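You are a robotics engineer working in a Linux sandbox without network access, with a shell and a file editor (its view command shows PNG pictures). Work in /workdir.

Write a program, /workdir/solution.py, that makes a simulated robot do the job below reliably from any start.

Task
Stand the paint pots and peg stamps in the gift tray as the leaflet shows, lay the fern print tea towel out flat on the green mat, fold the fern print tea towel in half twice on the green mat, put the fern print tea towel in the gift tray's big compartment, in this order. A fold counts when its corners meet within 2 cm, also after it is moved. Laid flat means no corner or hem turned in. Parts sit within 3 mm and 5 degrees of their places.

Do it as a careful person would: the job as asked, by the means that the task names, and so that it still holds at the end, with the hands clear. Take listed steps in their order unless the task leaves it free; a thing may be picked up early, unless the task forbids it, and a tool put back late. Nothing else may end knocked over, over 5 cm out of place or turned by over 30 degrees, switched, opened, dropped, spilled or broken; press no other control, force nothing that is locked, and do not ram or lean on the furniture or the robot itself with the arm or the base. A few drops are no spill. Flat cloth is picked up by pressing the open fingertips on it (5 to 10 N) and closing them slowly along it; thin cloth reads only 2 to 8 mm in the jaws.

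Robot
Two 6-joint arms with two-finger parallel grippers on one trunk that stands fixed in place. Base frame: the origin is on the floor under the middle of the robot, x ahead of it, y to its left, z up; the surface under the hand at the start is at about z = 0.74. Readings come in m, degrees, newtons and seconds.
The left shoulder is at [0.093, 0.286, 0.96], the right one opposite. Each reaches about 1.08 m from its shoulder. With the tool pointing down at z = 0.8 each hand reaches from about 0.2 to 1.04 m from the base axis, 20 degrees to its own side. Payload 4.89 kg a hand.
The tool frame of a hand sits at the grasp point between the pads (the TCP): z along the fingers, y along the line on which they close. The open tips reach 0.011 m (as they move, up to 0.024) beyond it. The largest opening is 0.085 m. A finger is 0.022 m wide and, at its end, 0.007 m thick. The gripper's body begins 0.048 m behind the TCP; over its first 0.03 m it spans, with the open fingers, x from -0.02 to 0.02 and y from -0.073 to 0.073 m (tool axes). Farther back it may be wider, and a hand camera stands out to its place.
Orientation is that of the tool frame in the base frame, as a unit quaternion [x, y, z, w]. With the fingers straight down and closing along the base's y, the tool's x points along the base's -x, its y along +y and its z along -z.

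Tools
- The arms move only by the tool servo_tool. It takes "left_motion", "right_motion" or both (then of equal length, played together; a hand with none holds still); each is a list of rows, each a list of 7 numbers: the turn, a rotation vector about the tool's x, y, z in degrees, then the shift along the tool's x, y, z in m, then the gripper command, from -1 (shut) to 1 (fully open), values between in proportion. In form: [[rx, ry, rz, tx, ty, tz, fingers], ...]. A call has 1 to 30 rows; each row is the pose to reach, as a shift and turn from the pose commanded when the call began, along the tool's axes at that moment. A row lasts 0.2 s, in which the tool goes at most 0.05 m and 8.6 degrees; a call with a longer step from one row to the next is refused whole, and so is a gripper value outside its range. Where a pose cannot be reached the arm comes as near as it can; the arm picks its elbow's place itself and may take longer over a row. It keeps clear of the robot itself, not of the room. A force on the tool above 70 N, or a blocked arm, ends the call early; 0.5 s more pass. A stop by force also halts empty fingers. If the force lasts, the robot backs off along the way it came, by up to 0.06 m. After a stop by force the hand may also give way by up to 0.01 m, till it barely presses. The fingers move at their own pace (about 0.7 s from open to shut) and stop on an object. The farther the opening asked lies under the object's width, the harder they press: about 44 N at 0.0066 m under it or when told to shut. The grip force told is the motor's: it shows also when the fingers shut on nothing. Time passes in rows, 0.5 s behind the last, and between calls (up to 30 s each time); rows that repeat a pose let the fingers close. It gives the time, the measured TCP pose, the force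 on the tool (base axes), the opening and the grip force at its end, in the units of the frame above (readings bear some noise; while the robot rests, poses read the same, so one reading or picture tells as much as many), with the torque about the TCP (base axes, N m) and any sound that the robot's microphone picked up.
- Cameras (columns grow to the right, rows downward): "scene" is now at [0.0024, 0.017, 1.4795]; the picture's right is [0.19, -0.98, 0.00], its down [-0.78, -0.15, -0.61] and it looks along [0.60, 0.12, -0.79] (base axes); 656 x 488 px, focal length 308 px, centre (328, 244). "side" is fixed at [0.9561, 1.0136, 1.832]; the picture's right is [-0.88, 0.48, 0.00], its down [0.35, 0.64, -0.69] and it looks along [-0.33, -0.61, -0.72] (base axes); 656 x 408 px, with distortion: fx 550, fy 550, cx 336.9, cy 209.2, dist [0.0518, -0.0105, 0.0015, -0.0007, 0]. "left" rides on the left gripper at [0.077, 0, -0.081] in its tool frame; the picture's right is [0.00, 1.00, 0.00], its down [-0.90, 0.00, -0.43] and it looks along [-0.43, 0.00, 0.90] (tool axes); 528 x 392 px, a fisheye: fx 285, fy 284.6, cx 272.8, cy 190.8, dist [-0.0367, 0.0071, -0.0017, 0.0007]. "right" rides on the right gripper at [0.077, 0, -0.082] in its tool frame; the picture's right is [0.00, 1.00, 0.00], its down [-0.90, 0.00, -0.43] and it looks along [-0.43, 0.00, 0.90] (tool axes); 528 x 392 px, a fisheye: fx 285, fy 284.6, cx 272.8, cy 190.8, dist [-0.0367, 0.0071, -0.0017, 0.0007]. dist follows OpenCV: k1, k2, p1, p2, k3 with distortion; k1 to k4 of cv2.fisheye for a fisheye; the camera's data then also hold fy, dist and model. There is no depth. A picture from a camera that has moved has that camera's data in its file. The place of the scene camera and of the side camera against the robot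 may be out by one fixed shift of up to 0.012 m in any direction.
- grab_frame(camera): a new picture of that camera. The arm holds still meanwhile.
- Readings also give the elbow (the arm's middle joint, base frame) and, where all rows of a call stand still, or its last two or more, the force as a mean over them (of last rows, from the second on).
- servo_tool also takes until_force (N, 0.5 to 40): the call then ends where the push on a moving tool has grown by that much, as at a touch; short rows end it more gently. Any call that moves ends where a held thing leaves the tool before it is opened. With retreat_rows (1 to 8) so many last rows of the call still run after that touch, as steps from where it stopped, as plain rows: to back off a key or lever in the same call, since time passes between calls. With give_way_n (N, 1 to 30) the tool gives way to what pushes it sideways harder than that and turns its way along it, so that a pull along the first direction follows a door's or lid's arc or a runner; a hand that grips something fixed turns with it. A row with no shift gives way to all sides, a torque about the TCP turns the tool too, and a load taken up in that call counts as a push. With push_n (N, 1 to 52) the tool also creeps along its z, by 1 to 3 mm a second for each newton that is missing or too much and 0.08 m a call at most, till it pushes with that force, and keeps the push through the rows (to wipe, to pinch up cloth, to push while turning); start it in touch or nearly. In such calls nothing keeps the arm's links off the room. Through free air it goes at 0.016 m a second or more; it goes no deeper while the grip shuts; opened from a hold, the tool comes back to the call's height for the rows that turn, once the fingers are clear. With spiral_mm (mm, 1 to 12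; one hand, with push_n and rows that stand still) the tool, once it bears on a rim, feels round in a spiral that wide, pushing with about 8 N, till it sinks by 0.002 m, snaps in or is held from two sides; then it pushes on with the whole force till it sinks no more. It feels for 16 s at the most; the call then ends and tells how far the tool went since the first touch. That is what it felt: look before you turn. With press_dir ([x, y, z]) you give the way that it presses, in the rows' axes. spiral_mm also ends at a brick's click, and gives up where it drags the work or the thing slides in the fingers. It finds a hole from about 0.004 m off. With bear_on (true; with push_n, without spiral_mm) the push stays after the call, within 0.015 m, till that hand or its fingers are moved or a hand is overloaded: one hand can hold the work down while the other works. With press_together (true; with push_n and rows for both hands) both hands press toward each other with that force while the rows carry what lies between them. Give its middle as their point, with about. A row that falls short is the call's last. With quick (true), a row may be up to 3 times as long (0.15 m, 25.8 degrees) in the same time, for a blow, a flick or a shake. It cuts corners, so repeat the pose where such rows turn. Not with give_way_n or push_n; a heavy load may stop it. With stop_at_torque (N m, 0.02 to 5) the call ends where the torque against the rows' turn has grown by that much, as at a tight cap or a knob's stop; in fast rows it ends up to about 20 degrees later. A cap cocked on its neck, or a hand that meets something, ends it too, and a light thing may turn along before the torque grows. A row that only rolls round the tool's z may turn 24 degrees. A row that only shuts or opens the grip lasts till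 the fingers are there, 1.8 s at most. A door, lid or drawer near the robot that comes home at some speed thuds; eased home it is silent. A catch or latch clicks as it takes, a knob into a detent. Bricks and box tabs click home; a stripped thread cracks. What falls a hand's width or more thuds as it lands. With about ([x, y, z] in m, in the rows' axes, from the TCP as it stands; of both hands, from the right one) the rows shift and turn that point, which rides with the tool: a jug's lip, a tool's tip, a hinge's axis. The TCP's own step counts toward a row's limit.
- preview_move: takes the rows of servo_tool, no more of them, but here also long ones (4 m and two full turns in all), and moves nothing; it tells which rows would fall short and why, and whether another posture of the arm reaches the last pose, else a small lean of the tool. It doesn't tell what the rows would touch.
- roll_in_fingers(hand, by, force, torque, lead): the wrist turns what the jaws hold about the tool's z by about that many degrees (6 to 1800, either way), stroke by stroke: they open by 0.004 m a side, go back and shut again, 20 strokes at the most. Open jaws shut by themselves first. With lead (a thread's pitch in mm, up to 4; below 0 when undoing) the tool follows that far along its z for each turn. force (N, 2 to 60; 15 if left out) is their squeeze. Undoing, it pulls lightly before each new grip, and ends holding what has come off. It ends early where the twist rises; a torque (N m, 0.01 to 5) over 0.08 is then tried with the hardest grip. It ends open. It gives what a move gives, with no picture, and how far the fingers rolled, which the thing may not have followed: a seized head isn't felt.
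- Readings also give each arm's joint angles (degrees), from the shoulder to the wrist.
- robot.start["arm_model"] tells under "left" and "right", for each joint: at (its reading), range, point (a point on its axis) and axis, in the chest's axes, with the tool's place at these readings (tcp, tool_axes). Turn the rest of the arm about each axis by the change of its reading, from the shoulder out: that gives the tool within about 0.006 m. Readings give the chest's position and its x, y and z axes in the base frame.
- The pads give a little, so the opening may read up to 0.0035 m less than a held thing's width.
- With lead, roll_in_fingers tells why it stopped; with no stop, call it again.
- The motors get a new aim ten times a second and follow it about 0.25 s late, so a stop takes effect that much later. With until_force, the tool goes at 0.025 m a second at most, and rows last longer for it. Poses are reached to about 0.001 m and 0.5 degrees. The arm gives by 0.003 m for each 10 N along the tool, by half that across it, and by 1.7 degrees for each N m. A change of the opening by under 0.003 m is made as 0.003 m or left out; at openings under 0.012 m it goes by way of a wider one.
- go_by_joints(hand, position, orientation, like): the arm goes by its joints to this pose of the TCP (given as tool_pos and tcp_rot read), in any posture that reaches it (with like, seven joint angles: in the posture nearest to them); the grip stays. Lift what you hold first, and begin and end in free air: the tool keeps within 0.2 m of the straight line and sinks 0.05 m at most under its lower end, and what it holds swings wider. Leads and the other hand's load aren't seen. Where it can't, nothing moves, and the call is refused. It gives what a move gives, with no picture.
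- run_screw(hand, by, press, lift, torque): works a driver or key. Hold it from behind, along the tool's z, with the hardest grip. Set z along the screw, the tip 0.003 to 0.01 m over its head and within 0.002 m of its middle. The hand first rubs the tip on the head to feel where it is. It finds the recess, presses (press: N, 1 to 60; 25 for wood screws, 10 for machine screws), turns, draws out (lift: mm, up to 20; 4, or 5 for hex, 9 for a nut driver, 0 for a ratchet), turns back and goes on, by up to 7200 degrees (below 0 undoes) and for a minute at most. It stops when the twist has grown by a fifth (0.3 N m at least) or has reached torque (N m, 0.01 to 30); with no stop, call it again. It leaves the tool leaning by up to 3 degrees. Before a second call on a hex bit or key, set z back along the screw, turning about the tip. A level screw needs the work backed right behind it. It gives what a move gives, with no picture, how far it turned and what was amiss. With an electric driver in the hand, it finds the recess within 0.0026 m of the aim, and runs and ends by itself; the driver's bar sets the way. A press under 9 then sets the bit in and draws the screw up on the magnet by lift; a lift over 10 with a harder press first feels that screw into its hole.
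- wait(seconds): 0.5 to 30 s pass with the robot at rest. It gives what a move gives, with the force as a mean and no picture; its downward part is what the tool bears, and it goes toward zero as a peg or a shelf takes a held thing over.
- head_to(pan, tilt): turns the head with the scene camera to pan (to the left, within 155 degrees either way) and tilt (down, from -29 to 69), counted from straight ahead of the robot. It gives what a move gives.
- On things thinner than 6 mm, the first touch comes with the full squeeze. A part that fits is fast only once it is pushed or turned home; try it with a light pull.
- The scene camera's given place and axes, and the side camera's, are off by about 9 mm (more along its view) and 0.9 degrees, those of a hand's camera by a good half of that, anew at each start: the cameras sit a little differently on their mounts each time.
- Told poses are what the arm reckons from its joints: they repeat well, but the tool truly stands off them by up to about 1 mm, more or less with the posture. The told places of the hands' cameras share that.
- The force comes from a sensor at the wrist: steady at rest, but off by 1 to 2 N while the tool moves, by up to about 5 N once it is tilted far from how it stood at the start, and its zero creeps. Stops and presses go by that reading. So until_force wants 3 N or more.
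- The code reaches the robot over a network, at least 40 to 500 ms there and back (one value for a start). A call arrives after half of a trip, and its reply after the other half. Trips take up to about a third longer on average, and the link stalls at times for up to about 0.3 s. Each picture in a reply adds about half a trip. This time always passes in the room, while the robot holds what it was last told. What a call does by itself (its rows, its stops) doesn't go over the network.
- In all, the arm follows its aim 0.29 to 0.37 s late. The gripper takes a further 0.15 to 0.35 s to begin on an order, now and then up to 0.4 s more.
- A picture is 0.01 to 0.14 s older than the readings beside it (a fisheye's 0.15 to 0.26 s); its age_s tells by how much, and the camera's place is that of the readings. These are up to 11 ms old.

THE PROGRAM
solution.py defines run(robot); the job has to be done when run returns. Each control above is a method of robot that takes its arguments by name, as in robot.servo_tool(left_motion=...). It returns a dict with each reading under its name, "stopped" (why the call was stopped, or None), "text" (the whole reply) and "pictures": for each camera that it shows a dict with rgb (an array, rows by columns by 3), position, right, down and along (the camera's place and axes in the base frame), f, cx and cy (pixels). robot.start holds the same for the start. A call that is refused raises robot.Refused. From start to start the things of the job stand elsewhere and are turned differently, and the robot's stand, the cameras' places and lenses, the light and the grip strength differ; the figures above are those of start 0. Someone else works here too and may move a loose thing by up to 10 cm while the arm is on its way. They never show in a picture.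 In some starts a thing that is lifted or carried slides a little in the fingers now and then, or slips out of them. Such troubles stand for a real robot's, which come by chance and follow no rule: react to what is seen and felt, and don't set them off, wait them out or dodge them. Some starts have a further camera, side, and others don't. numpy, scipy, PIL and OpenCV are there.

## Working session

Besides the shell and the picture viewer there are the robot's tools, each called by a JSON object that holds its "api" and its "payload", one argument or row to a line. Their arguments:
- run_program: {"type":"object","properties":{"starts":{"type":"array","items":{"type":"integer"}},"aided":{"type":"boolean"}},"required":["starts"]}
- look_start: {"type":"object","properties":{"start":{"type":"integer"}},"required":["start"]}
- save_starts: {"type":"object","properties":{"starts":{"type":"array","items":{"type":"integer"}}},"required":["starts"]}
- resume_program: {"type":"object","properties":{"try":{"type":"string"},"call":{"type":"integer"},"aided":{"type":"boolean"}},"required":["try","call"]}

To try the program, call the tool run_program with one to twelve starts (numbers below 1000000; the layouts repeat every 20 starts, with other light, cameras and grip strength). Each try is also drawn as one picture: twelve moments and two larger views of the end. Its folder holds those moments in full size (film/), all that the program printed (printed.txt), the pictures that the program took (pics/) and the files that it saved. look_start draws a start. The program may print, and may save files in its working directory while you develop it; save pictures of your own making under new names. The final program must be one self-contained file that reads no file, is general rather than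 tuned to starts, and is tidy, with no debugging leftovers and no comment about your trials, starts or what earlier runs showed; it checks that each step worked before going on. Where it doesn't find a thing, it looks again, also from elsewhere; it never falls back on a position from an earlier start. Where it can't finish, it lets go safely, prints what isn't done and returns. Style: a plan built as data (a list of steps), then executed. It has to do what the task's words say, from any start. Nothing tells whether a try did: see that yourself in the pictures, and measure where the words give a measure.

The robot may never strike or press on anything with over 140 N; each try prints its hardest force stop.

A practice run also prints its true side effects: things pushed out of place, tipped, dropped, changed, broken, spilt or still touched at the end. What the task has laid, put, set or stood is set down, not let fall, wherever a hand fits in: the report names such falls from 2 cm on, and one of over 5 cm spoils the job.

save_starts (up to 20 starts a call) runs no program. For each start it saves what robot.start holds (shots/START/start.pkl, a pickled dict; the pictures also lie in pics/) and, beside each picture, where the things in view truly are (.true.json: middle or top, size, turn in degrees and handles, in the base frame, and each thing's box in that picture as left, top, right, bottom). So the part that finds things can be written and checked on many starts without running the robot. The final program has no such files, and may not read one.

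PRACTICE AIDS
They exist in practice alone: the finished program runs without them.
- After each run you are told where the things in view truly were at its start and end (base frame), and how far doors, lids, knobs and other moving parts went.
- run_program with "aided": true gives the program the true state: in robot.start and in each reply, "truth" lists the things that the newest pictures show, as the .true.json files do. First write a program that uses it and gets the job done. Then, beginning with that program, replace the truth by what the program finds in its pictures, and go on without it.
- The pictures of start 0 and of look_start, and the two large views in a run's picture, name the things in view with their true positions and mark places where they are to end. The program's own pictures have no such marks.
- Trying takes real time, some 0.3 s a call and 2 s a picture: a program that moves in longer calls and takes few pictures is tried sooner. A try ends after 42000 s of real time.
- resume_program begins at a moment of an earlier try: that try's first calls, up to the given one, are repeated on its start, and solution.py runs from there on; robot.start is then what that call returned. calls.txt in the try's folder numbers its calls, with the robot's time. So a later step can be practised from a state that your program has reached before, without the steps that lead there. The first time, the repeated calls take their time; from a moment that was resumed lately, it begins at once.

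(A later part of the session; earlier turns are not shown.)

```bash
cd /workdir && wc -l src/*.py && cat build.sh && ls exp | head -80 && ls runs | tail -12
```

```text
    88 src/a_head.py
    72 src/b_camera.py
    85 src/base0.py
   156 src/c_rig.py
   151 src/d_mat.py
   211 src/e_parts.py
    89 src/f_tray.py
    89 src/g_bench.py
   398 src/h_pack.py
   188 src/i_towel.py
   345 src/j_cloth.py
   199 src/k_spread.py
   154 src/l_fold.py
    46 src/m_plan.py
    57 src/z_dev.py
    99 src/z_dev2.py
  2427 total
#!/bin/bash
# usage: build.sh exp/file.py  (dev build)
cd /workdir; cat src/[a-x]_*.py src/z_dev.py src/z_dev2.py $1 > solution.py; python -m py_compile solution.py && python dev/names.py solution.py && wc -l solution.py
dbg.py
dry.py
e1.py
e2.py
e3.py
e4.py
e5.py
full.py
parts1.py
pv.py
pv2.py
r1.py
r10.py
r11.py
r12.py
r13.py
r14.py
r15.py
r16.py
r17.py
r18.py
r19.py
r2.py
r3.py
r4.py
r5.py
r6.py
r7.py
r8.py
r9.py
res.json
res.py
survey.py
t1.py
t2.py
t3.py
t4.py
t5.py
073_start96
073_start98
074_start81
074_start83
074_start84
074_start87
074_start89
074_start90
074_start93
074_start95
074_start96
074_start98
```

```bash
cd /workdir && cat src/j_cloth.py src/l_fold.py
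```

```text
# ---------------------------------------------------------------- handling cloth

SPAN = 0.04  # the opening from which the fingers gather cloth
PRESS = 9.0  # newtons, with which they bear on it
INSET = 0.011  # from a hem to the middle of the fingertips
BRINK = 0.006  # from a corner to the inner face of the finger that is set on it
CAMERA = np.array([0.077, 0.0, -0.081])  # in the tool's frame
EMPTY = 0.0008  # shut fingers that read less hold no cloth
UPRIGHT = np.zeros(2)


class Grip:
    """A pinch: the fingers meet at spot, both moving or only the one that goes along."""

    def __init__(self, spot, along, inward, centred=False, yaw=0.0, span=SPAN, pitch=0.0):
        self.spot, self.along, self.inward = np.array(spot), unit(along), unit(inward)
        self.centred, self.yaw, self.span, self.pitch = centred, yaw, span, pitch
        self.bulk = 0.0  # the way in which the towel leaves the fingers, counted from their yaw

    @classmethod
    def at_corner(cls, tip, along, inward):
        """A pinch along a hem, which holds the very corner."""
        return cls(tip + (SPAN + BRINK) * along + INSET * inward, along, inward)

    @classmethod
    def across_corner(cls, corner):
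        """A pinch whose ridge runs toward the corner's tip, and so leaves no flap."""
        depth = np.clip(0.03 / np.tan(np.radians(corner.angle / 2)), 0.034, 0.06)
        return cls(corner.tip + depth * corner.inward, left_of(corner.inward), corner.inward, centred=True)

    @property
    def start(self):
        """Where the middle between the open fingers is."""
        return self.spot - self.along * self.span / 2 * (not self.centred)


class Cloth:
    """Looks at the towel, pinches it, lifts it and lays it down."""

    def __init__(self, bench):
        self.bench, self.rig = bench, bench.rig
        self.held = {}  # the grip of each hand that holds the towel
        self.outward = {}
        self.outline = None

    def look(self, nearer=0.0):
        """The towel's outline, from three places above the mat; the view reaches that much nearer to the robot."""
        rig, mat, pictures = self.rig, self.bench.mat, []
        hand = "right" if "left" in self.held else "left"
        if not self.held:
            self.bench.park(OTHER[hand])
        rig.rise(hand, CRUISE)
        for ahead, aside in ((0.04, 0.18), (-0.18, 0.1), (0.0, -0.02 if self.held else -0.06)):
            for back in np.arange(0, 0.2, 0.02):
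                axes = tool(0, np.degrees(np.arctan2(back - ahead - nearer, 0.4)) - 12)
                place = at(mat.point([ahead - back, SIDE[hand] * aside]), TABLE + 0.4) - axes @ CAMERA
                if rig.room(hand, place, axes) > 6:
                    break
            rig.go(hand, (place, axes, WIDE), rest=1)
            pictures.append(rig.picture(hand))
        self.outline = Outline(pictures, mat, nearer)
        return self.outline

    def look_at_tray(self):
        bench = self.bench
        return towel_at_tray(bench.look("left", bench.tray.point(COMPARTMENT), 0.3), bench.tray, bench.mat)

    def find(self):
        """The towel's outline; if too little of it is on the mat, it is first fetched from in or beside the tray."""
        with contextlib.suppress(Trouble):
            if self.look().area > 0.1 * LONG * SHORT:
                return self.outline
        tray, (points, depths) = self.bench.tray, self.look_at_tray()
        local = tray.local(points)
        free = (np.abs(local - COMPARTMENT) < COMPARTMENT_HALF - 0.04).all(1) | (np.abs(local) > tray.half + 0.04).any(1)
        if (depths[free] > 0.012).any():
            grip = Grip(points[np.argmax(depths * free)], direction(tray.yaw), direction(tray.yaw + 90), centred=True)
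            axes = self.stance("left", grip)
            if axes is None or self.bench.travel("left", self.touching(grip.spot, axes, SPAN) + 0.09 * UP, axes, SPAN):
                raise Trouble("a hand doesn't get to the towel")
            grip.yaw = yaw_of(axes)
            self.gather({"left": grip})
            self.put_down()
        return self.look()

    def stance(self, hand, grip):
        """Tool axes for a pinch, as upright and as near the grip's yaw as the arm allows; None if out of reach."""
        yaw = grip.yaw + wrap(heading(grip.along) + 90 - grip.yaw, 180)
        for pitch in grip.pitch + np.array([0, 8, -8, 16, -16, 24, -24]):
            for axes in (tool(yaw, pitch), tool(wrap(yaw + 180), pitch)):
                rooms = (self.rig.room(hand, self.touching(spot, axes, 0.0) + lift * UP, axes)
                         for spot, lift in ((grip.start, 0.09), (grip.spot, 0.0)))
                if abs(yaw_of(axes)) < max(135, abs(grip.yaw) + 10) and all(room > 4 for room in rooms):
                    return axes
        return None

    def aloft(self, hand, tips, yaw, lean=UPRIGHT):
        """The pose with the fingertips at a place, leaning as told or as nearly so as the arm allows."""
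        choices = []
        for slant in sorted(range(-36, 61, 6), key=abs):
            axes = leaning([slant, 0]) @ leaning(lean) @ tool(yaw, self.held[hand].pitch)
            place = tips - tip_reach(0.0) * axes[:, 2]
            choices.append((self.rig.room(hand, place, axes), place, axes))
            if choices[-1][0] > 12:
                break
        return max(choices, key=lambda choice: choice[0])[1:]

    def tips(self, hand):
        place, axes = self.rig.aim[hand]
        return place + tip_reach(0.0) * axes[:, 2]

    def touching(self, spot, axes, opening):
        """Where the TCP is with the fingertips on the table at a spot."""
        return at(spot, TABLE + 0.011 * abs(axes[2, 0])) - tip_reach(opening) * axes[:, 2]

    def approach(self, hand, grip, axes):
        """Brings the open fingers over a grip, and corrects the grip by a close look."""
        rig = self.rig
        if axes is None or rig.go(hand, (self.touching(grip.start, axes, SPAN) + 0.09 * UP, axes, grip.span), rest=1):
            raise Trouble("a hand doesn't get to the towel")
        shift = self.outline.shift(rig.picture(hand), grip.start, self.bench.mat)
        if shift is None:
            raise Trouble("the towel isn't where it was")
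        grip.spot, grip.yaw = grip.spot + shift, yaw_of(axes)
        grip.bulk = heading(grip.inward + grip.along * (not grip.centred)) - grip.yaw

    def pinch(self, grips):
        for hand in sorted(grips, key=lambda h: -self.rig.aim[h][0][2]):
            self.approach(hand, grips[hand], self.stance(hand, grips[hand]))
        self.gather(grips)

    def press(self, grips, force):
        """Sets the open fingertips of one hand or both on the cloth under them."""
        rig = self.rig
        places = {h: self.touching(grip.start, rig.aim[h][1], grip.span) for h, grip in grips.items()}
        if rig.move(**{h: (place + 0.02 * UP,) for h, place in places.items()}):
            raise Trouble("a hand doesn't get to the towel")
        rig.move(step=0.005, options={"until_force": 5}, **{h: (place + 0.003 * UP,) for h, place in places.items()})
        rig.move(rest=1, options={"push_n": force}, **{h: (None,) for h in grips})

    def gather(self, grips):
        """Presses the fingertips on the cloth and closes them along it."""
        rig = self.rig
        self.press(grips, PRESS)
        tracks = {}
        for hand, grip in grips.items():
            poses = []
            for share in (0.25, 0.5, 0.75, 1.0):
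                poses += [(None, None, grip.span * (1 - share))]
                poses += [(rig.aim[hand][0] + at(share * (grip.spot - grip.start), 0.0),)] * (not grip.centred)
            tracks[hand] = rig.track(hand, poses + [(None,)])
            self.outward[hand] = -np.sign(grip.along @ rig.aim[hand][1][:2, 1])
        rig.play(tracks, push_n=PRESS)
        if any(rig.width(hand) < EMPTY for hand in grips):
            self.release(*grips)
            raise Trouble("the fingers didn't get hold of the towel")
        self.held.update(grips)

    def iron(self, grips):
        """Draws a hem out by its corners; then the inner fingers hold them down while the outer ones stroke them flat."""
        rig, tracks = self.rig, {}
        for hand, grip in sorted(grips.items()):
            self.approach(hand, grip, leaning(-1.5 * grip.inward) @ self.stance(hand, grip))
        self.press(grips, PRESS)
        pull = -0.011 * sum(grip.inward for grip in grips.values())
        for hand, grip in grips.items():
            drawn = rig.aim[hand][0] + at(pull - 0.009 * grip.inward, 0.0)
            stroke = [(drawn + at((grip.span - opening) / 2 * grip.inward, tip_reach(opening) - tip_reach(grip.span)), None, opening)
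                      for opening in np.linspace(grip.span, 0.08, 15)]
            tracks[hand] = rig.track(hand, stroke, step=0.006)
        rig.play(tracks, push_n=PRESS)
        self.release(*grips, opening=0.08)

    def slide(self, hand, grip, *legs):
        """Presses the open fingertips on all layers and slides them; each leg is a goal for the grip's spot and a twist."""
        rig = self.rig
        self.approach(hand, grip, self.stance(hand, grip))
        self.press({hand: grip}, 5.0)
        offset, stopped = rig.aim[hand][0][:2] - grip.spot, None
        for goal, twist in legs:
            place, axes = rig.aim[hand]
            track = rig.track(hand, [(at(goal + offset, place[2]), turn("z", twist) @ axes)], step=0.008, rows=1 + abs(twist) // 4.5)
            stopped = stopped or rig.play({hand: track + track[-1:]}, push_n=5.0)
        self.release(hand, opening=grip.span)
        self.check(stopped)

    def clasp(self, spots, way, overhang, dip=0.03):
        """Takes the end that stands out over the table's edge by its faces: the lower fingers swing it up, then the upper ones shut."""
        rig, tracks = self.rig, {}
        arc = [np.maximum(overhang * direction(angle) - (overhang - 0.005) * direction(52), -dip) for angle in (-20, 0, 25, 45)]
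        for hand, spot in spots.items():
            grip = Grip(spot, way, way, True, heading(way) + (90 if len(spots) == 1 else -90 * SIDE[hand]))
            axes = leaning(38 * way) @ tool(grip.yaw)
            under = -axes[:, 1] * np.sign(axes[2, 1])

            def jaw(out, height, opening=WIDE):
                """The pose with the lower pad's tip that far outside the edge, and that high."""
                return at(spot - out * way, TABLE + height) - under * opening / 2 - tip_reach(opening) * axes[:, 2], axes, opening

            if rig.go(hand, jaw(overhang + 0.006, 0.1)):
                raise Trouble("a hand doesn't get to the towel")
            poses = [jaw(overhang + 0.011, -dip), *(jaw(*tip) for tip in arc)]
            for wider, opening in ((WIDE, 0.068), (0.068, 0.05), (0.05, 0.03), (0.03, 0.012), (0.012, 0.0)):
                poses += [jaw(*arc[-1], wider)[:2] + (opening,), jaw(*arc[-1], max(opening, 0.003))[:2] + (opening,)]
            tracks[hand] = rig.track(hand, poses, step=0.02) + poses[-1:] * 2
            self.held[hand] = grip
        self.check(rig.play(tracks))

    def check(self, stopped):
        """Makes sure that a move went through with the cloth still in the fingers."""
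        if any(self.rig.width(hand) < EMPTY for hand in self.held):
            raise Trouble("the towel isn't in the fingers")
        if stopped:
            raise Trouble("a hand didn't get there with the towel")

    def release(self, *hands, opening=SPAN):
        """Opens the fingers and lifts them off."""
        rig = self.rig
        rig.move(rest=1, **{h: (None, None, opening) for h in hands})
        clear = {h: (rig.aim[h][0] - 0.07 * rig.aim[h][1][:, 2],) for h in hands}
        if rig.move(step=0.025, **clear):
            rig.move(step=0.025, **clear)
        self.held = {h: grip for h, grip in self.held.items() if h not in hands}

    def smooth_out(self):
        """Lets go by undoing the pinch: the loose end is swept under the outer finger, which draws the ridge flat."""
        rig, tracks = self.rig, {}
        for hand in (h for h, grip in self.held.items() if not grip.centred):
            axes, spot = rig.aim[hand][1], self.tips(hand)[:2]
            way = self.outward[hand] * unit(axes[:2, 1])

            def pose(out, lift, opening=0.0):
                return (self.touching(spot + out * way, axes, opening) + lift * UP,)

            poses = [pose(0, 0.02), pose(-0.006, 0.011), pose(-0.012, 0.005), pose(-0.014, 0.001), pose(-0.014, 0.001), pose(0, 0.001)]
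            for opening in np.linspace(0, SPAN, 5)[1:]:
                poses += [pose(opening / 2, 0.001, opening), (None, None, opening)]
            tracks[hand] = rig.track(hand, poses)
        if tracks:
            rig.play(tracks)
        self.release(*self.held)

    def trail(self, hand):
        """Lets the towel hang from one hand, and draws it out along the mat toward that hand's side."""
        rig, mat, side, grip = self.rig, self.bench.mat, SIDE[hand], self.held[hand]
        self.bench.park(OTHER[hand])
        yaw = wrap(-90 * side - grip.bulk)
        yaw = yaw if abs(yaw) < 120 else wrap(yaw + 180)
        ahead = min(0.0, 0.72 - mat.centre[0])
        top, *way_down = (self.aloft(hand, at(mat.point([ahead, aside * side]), TABLE + height), yaw)
                          for aside, height in ((-0.15, 0.535), (-0.12, 0.49), (0.05, 0.32), (0.25, 0.12), (0.3, 0.09)))
        halfway = self.aloft(hand, at((self.tips(hand) + top[0]) / 2, TABLE + 0.33), (yaw + grip.yaw) / 2)
        grip.yaw = yaw
        self.check(rig.go(hand, halfway, top, step=0.035, rest=4))
        self.check(rig.go(hand, *way_down, step=0.03))

    def middle(self):
        return np.mean([self.tips(h) for h in self.held], axis=0)

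    def bar(self):
        """From the right hand's fingertips to the left one's."""
        return (self.tips("left") - self.tips("right"))[:2]

    def spread(self):
        return float(np.linalg.norm(self.bar()))

    def swing(self, middle, height, angle=0.0, scale=1.0, lean=UPRIGHT, step=0.03, rest=0):
        """Moves the hands that hold the cloth like the ends of a bar, which turns by an angle and grows by a scale."""
        hands, centre, goal = sorted(self.held), self.middle(), at(middle, TABLE + height)

        def tips(hand, share):
            arm = (self.tips(hand) - centre) * [1 + share * (scale - 1), 1 + share * (scale - 1), 1 - share]
            return centre + share * (goal - centre) + turn("z", share * angle) @ arm

        first = {h: self.rig.aim[h][1] for h in hands}
        for grip in self.held.values():
            limit = max(150, abs(grip.yaw))
            grip.yaw = np.clip(grip.yaw + angle, -limit, limit)
        last = {h: self.aloft(h, tips(h, 1.0), self.held[h].yaw, lean)[1] for h in hands}
        turning = max(10 * Rotation.from_matrix(first[h].T @ between(first[h], last[h], 0.1)).magnitude() for h in hands)
        longest = max(distance(tips(h, 0.0), tips(h, 0.1)) for h in hands) * 10
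        rows = int(max(longest / step, turning / 0.12)) + 1
        tracks = {h: [] for h in hands}
        for hand in hands:
            for share in np.r_[np.linspace(0, 1, rows + 1)[1:], [1.0] * rest]:
                axes = between(first[hand], last[hand], share)
                tracks[hand].append((tips(hand, share) - tip_reach(0.0) * axes[:, 2], axes, 0.0))
        self.check(self.rig.play(tracks))

    def stretch(self, longest):
        """Draws the hands apart till the cloth between them is taut, or they are that far apart."""
        rig = self.rig
        way, slack = unit(self.tips("left") - self.tips("right")), longest - self.spread()
        if slack > 0.004 and rig.move(step=0.0025, options={"until_force": 3.5},
                                      **{h: (rig.aim[h][0] + SIDE[h] * way * slack / 2,) for h in HANDS}):
            rig.move(**{h: (rig.aim[h][0] - SIDE[h] * way * 0.002,) for h in HANDS})
        self.check(None)

    def hoist(self, longest=0.49):
        """Hangs the towel between both hands, taut, over the middle of the mat; gives how far apart they are."""
        mat = self.bench.mat
        near = mat.point([min(0.0, 0.72 - mat.centre[0]), 0.0])
        self.swing((self.middle()[:2] + near) / 2, 0.17, scale=0.96)
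        self.swing(near, LONG + 0.01, wrap(mat.yaw + 90 - heading(self.bar())), rest=2)
        self.stretch(longest)
        return self.spread()

    def lay_out(self, away, depth, end, floor=0.0):
        """Lays down what hangs that deep so that it trails: away from the robot (1) over the table's edge, or toward it (-1)."""
        mat = self.bench.mat
        if away > 0:
            drag = end[0] + mat.half[0] + MARGIN + 0.025 - depth
            course = (drag, -0.03), (drag + 0.075, 0.065), (0.03, 0.06)
        else:
            drag = min(mat.half[0] - 0.025 - end[0] - depth, 0.09)
            course = (drag, -0.025), (0.01 + drag / 2, 0.015), (0.015, 0.06)
        for k, (to_drag, laid) in enumerate(course):
            spot = mat.point([end[0] - away * (depth - laid + to_drag), end[1]])
            self.swing(spot, floor + depth - laid, step=0.02 if k else 0.03, rest=0 if k else 3)
        self.swing(mat.point(end), floor + 0.022, step=0.02, rest=1)

    def free_empty_hands(self):
        for hand in [h for h in self.held if self.rig.width(h) < EMPTY]:
            self.release(hand)

    def put_down(self):
        """Lowers what the hands still hold onto the mat and lets go."""
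        rig, mat = self.rig, self.bench.mat
        self.free_empty_hands()
        if len(self.held) == 1:
            hand = next(iter(self.held))
            self.bench.park(OTHER[hand])
            tips = self.tips(hand)
            spot = mat.point(np.clip(mat.local(tips), [-0.03, -0.1], [0.03, 0.1]))
            high = max(tips[2], TABLE + 0.4 * (distance(spot, tips[:2]) > 0.15))
            way = at(tips, high), at(spot, high), at(spot, TABLE + 0.04)
            rig.go(hand, *(self.aloft(hand, place, self.held[hand].yaw) for place in way), step=0.03)
        elif self.held:
            shift = at(mat.centre - self.middle()[:2], 0.0)
            rig.move(step=0.03, **{h: (rig.aim[h][0] + shift,) for h in HANDS})
            rig.move(step=0.03, **{h: (rig.aim[h][0] + (TABLE + 0.04 - self.tips(h)[2]) * UP,) for h in HANDS})
        if self.held:
            self.release(*self.held)


# ---------------------------------------------------------------- folding the towel and putting it in the tray

OVERHANG = 0.024  # how far the strip's end is laid out over the table's edge
DEEP = 0.029  # the same for the open end of the twice folded towel, where the fingers have to reach four layers
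NEARER = 0.07  # how much nearer than usual a look has to reach to see that end


def fits(outline, width, length):
    """Whether an outline is a rectangle whose sides lie within the (least, most) of a width and a length."""
    least, most = np.array([width, width, length, length]).T
    return bool((least < outline.sides()).all() and (outline.sides() < most).all() and outline.gaps().max() < 0.02)


def is_strip(outline):
    return fits(outline, (0.128, 0.158), (0.415, 0.452))


def is_quarter(outline):
    return fits(outline, (0.128, 0.165), (0.198, 0.231))


def is_stowed(points):
    """Whether the towel's points, in the tray's axes, fill a quarter's rectangle inside the big compartment."""
    if len(points) < 100 or (np.abs(points - COMPARTMENT) > COMPARTMENT_HALF + 0.01).any(1).mean() > 0.005:
        return False
    width, length = sorted(cv2.minAreaRect(points.astype(np.float32))[1])
    return 0.128 < width < 0.178 and 0.195 < length < 0.242 and cv2.contourArea(cv2.convexHull(points.astype(np.float32))) > 0.88 * width * length


class Folder:
    """Folds by pinching up both ends of the middle line and drawing the hanging halves onto the mat together."""

    def __init__(self, cloth):
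        self.cloth, self.rig, self.bench = cloth, cloth.rig, cloth.bench

    def side(self, angle):
        """The middle and the outward normal of the towel's side that faces most nearly that way on the mat."""
        frame, way = self.cloth.outline.frame(), direction(self.bench.mat.yaw + angle)
        sides = [((first + last) / 2, left_of(unit(first - last))) for first, last in zip(frame, np.roll(frame, -1, 0))]
        return max(sides, key=lambda side: side[1] @ way)

    def aside(self):
        """How far to the left on the mat the strip lies, where both arms reach its ends."""
        centre = self.bench.mat.centre
        return min(np.interp(centre[0], [0.68, 0.78], [0.0, 0.08]) - centre[1], 0.14)

    def edge(self):
        """A point of the table's front edge, and its direction."""
        mat = self.bench.mat
        return mat.point([-mat.half[0] - MARGIN, self.aside()]), direction(mat.yaw + 90)

    def overhang(self):
        """How far the towel's near side stands out over the table's edge."""
        return (self.edge()[0] - self.side(180)[0]) @ direction(self.bench.mat.yaw)

    def to_edge(self, overhang):
        """Slides the towel till its near side stands out about that far over the table's edge, unless it does so already."""
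        if abs(self.overhang() - overhang) > 0.012:
            (near, outward), inset = self.side(180), max(overhang, self.overhang()) + 0.016
            grip = Grip(near - inset * outward, left_of(outward), -outward, centred=True, span=0.075)
            self.cloth.slide("left", grip, (self.edge()[0] + (inset - overhang) * direction(self.bench.mat.yaw), 0.0))
            self.cloth.look(NEARER)

    def first(self):
        """Brings the long hems together, and lays the strip lengthwise with its near end out over the table's edge."""
        cloth, mat, span = self.cloth, self.bench.mat, 0.07
        (left, outward), (right, _) = self.side(90), self.side(-90)
        cloth.pinch({hand: Grip(end - 0.016 * SIDE[hand] * outward, left_of(outward), -SIDE[hand] * outward, True, heading(outward), span)
                     for hand, end in zip(HANDS, (left, right))})
        spread, depth, edge = cloth.spread(), (SHORT - span) / 2, -mat.half[0] - MARGIN
        cloth.swing(cloth.middle(), 0.03)
        cloth.stretch(spread + 0.025)
        cloth.swing(cloth.middle(), depth + 0.04, rest=2)
        cloth.swing(mat.point([edge - 0.04, 0.0]), depth + 0.04, wrap(mat.yaw + 90 - heading(cloth.bar())))
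        cloth.swing(mat.point([edge - 0.04, 0.0]), 0.025, rest=2)
        cloth.swing(mat.point([edge + depth + 0.055, 0.0]), 0.018, step=0.015)
        ahead, aside, lean = edge + LONG / 2, self.aside() - 0.055, 25 * direction(mat.yaw + 90)
        cloth.swing(mat.point([edge + depth + 0.08, 0.0]), depth + 0.045, step=0.015)
        cloth.swing(mat.point([ahead, aside + 0.177]), depth + 0.045, -90, lean=lean / 2, rest=2)
        for to_go, height in ((0.175, depth + 0.02), (0.08, depth - 0.014), (0.022, 0.036), (0.004, 0.018)):
            cloth.swing(mat.point([ahead, aside + to_go]), height, lean=lean / 2, step=0.015)
        cloth.swing(mat.point([ahead - OVERHANG, aside]), 0.013, lean=lean, step=0.008)
        cloth.release(*HANDS, opening=0.026)
        if not is_strip(cloth.look(NEARER)):
            raise Trouble("the corners of the fold don't meet")

    def far_end_shift(self, far, way, drawn):
        """How far the strip's far end lies off the place it was drawn to, as both hands see it."""
        shifts = [self.cloth.outline.shift(self.rig.picture(hand), far + SIDE[hand] * SHORT / 5 * left_of(way), self.bench.mat, drawn, 0.04)
                  for hand in HANDS]
        return np.mean([shift for shift in shifts if shift is not None] or [np.zeros(2)], axis=0)

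    def second(self):
        """Takes the strip's near end, draws the strip in and lays that end on the far one."""
        cloth, mat = self.cloth, self.bench.mat
        self.to_edge(OVERHANG)
        (far, _), (left, outward), (right, inward) = self.side(0), self.side(90), self.side(-90)
        way, edge = left_of(unit(inward - outward)), self.edge()
        spots = {"left": crossing((left - 0.016 * outward, way), edge), "right": crossing((right - 0.014 * inward, way), edge)}
        cloth.clasp(spots, direction(mat.yaw), OVERHANG)
        skew, reach = wrap(heading(way) + 90 - heading(cloth.bar())), (far - cloth.middle()[:2]) @ way
        drawn = (np.clip(0.8 - mat.centre[0], 0.05, 0.11) - mat.local(far)[0]) * way
        start, half = cloth.middle()[:2] + drawn, reach - LONG / 2 - 0.01
        cloth.swing(start, 0.012, lean=25 * way, step=0.015)
        for along, height, lean in ((0.5, 0.48, 15), (1.0, 0.82, 0)):
            cloth.swing(start + along * half * way, 0.018 + height * half, skew / 2, lean=lean * way, step=0.02, rest=1)
        shift = self.far_end_shift(far, way, drawn)
        askew = np.degrees(shift @ left_of(way) / LONG)
        for along, height, lean in ((1.6, 0.44, -15), (1.95, 0.14, -25), (2.06, 0.0, -30)):
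            spot = start + along * half * way + min(along - 0.8, 1) * shift
            cloth.swing(spot, 0.018 + height * half, (skew + askew) / 3, lean=lean * way, step=0.02)
        cloth.release(*HANDS, opening=0.03)
        if not is_quarter(cloth.look()):
            raise Trouble("the corners of the fold don't meet")

    def turn_round(self):
        """Turns the folded towel round on the mat, and slides its open end out over the table's edge."""
        cloth, mat, outward = self.cloth, self.bench.mat, self.side(180)[1]
        middle, length = cloth.outline.frame().mean(0), cloth.outline.sides()[2:].mean()
        aside, half_turn = np.clip(mat.local(middle)[1], -0.08, 0.08), wrap(mat.yaw + 180 - heading(outward)) - 180
        pivot, goal = mat.point([-0.085, aside]), mat.point([length / 2 - DEEP - mat.half[0] - MARGIN, aside])
        grip = Grip(middle, outward, left_of(outward), centred=True, yaw=90.0, span=0.075)
        cloth.slide("left", grip, (pivot, 0.0), (pivot, half_turn / 2), (pivot, half_turn / 2), (goal, 0.0))

    def way_in(self):
        """The way along the big compartment in which the towel is drawn in, and how the fingers lean back toward it."""
        tray = self.bench.tray
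        onward = direction(90 + wrap(tray.yaw - 90, 180))
        for way, angle in ((onward, 35), (onward, 28), (onward, 20), (-onward, 35)):
            axes = leaning(-angle * way) @ tool(heading(-way) + 90)
            if self.rig.room("left", at(tray.point(COMPARTMENT) + 0.125 * way, TABLE + 0.1), axes) > 12:
                return way, -angle * way
        return onward, UPRIGHT

    def stow(self):
        """Clamps the open end, which keeps the corners together, and draws the towel over the rim into the big compartment."""
        cloth, mat, tray = self.cloth, self.bench.mat, self.bench.tray
        (way, lean), ahead, depth = self.way_in(), direction(mat.yaw), LONG / 2 - DEEP + 0.005
        rim = tray.point(COMPARTMENT) - tray.half[0] * way
        if not is_quarter(cloth.look(NEARER)):
            raise Trouble("the folds have shifted")
        self.to_edge(DEEP - 0.004)
        cloth.clasp({"left": crossing(self.side(180), self.edge())}, ahead, DEEP)
        cloth.swing(cloth.middle()[:2] + 0.1 * depth * ahead, 0.5 * depth, lean=35 * ahead, step=0.02)
        cloth.swing(cloth.middle()[:2] + 0.4 * depth * ahead, depth + 0.07, lean=35 * ahead, step=0.02)
        cloth.swing(rim - 0.15 * way, depth + 0.07, heading(-way) - mat.yaw, lean=lean, rest=3)
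        for along, height in ((-0.145, depth + 0.005), (-0.04, depth - 0.035), (0.04, 0.08), (0.14, 0.045)):
            cloth.swing(rim + along * way, height, lean=lean, step=0.015)
        cloth.swing(tray.point(COMPARTMENT) + (depth - LONG / 4 - 0.006) * way, 0.021, lean=lean, step=0.012)
        cloth.release("left", opening=0.024)
        if not is_stowed(tray.local(cloth.look_at_tray()[0])):
            raise Trouble("the towel doesn't lie neatly in the big compartment")
```

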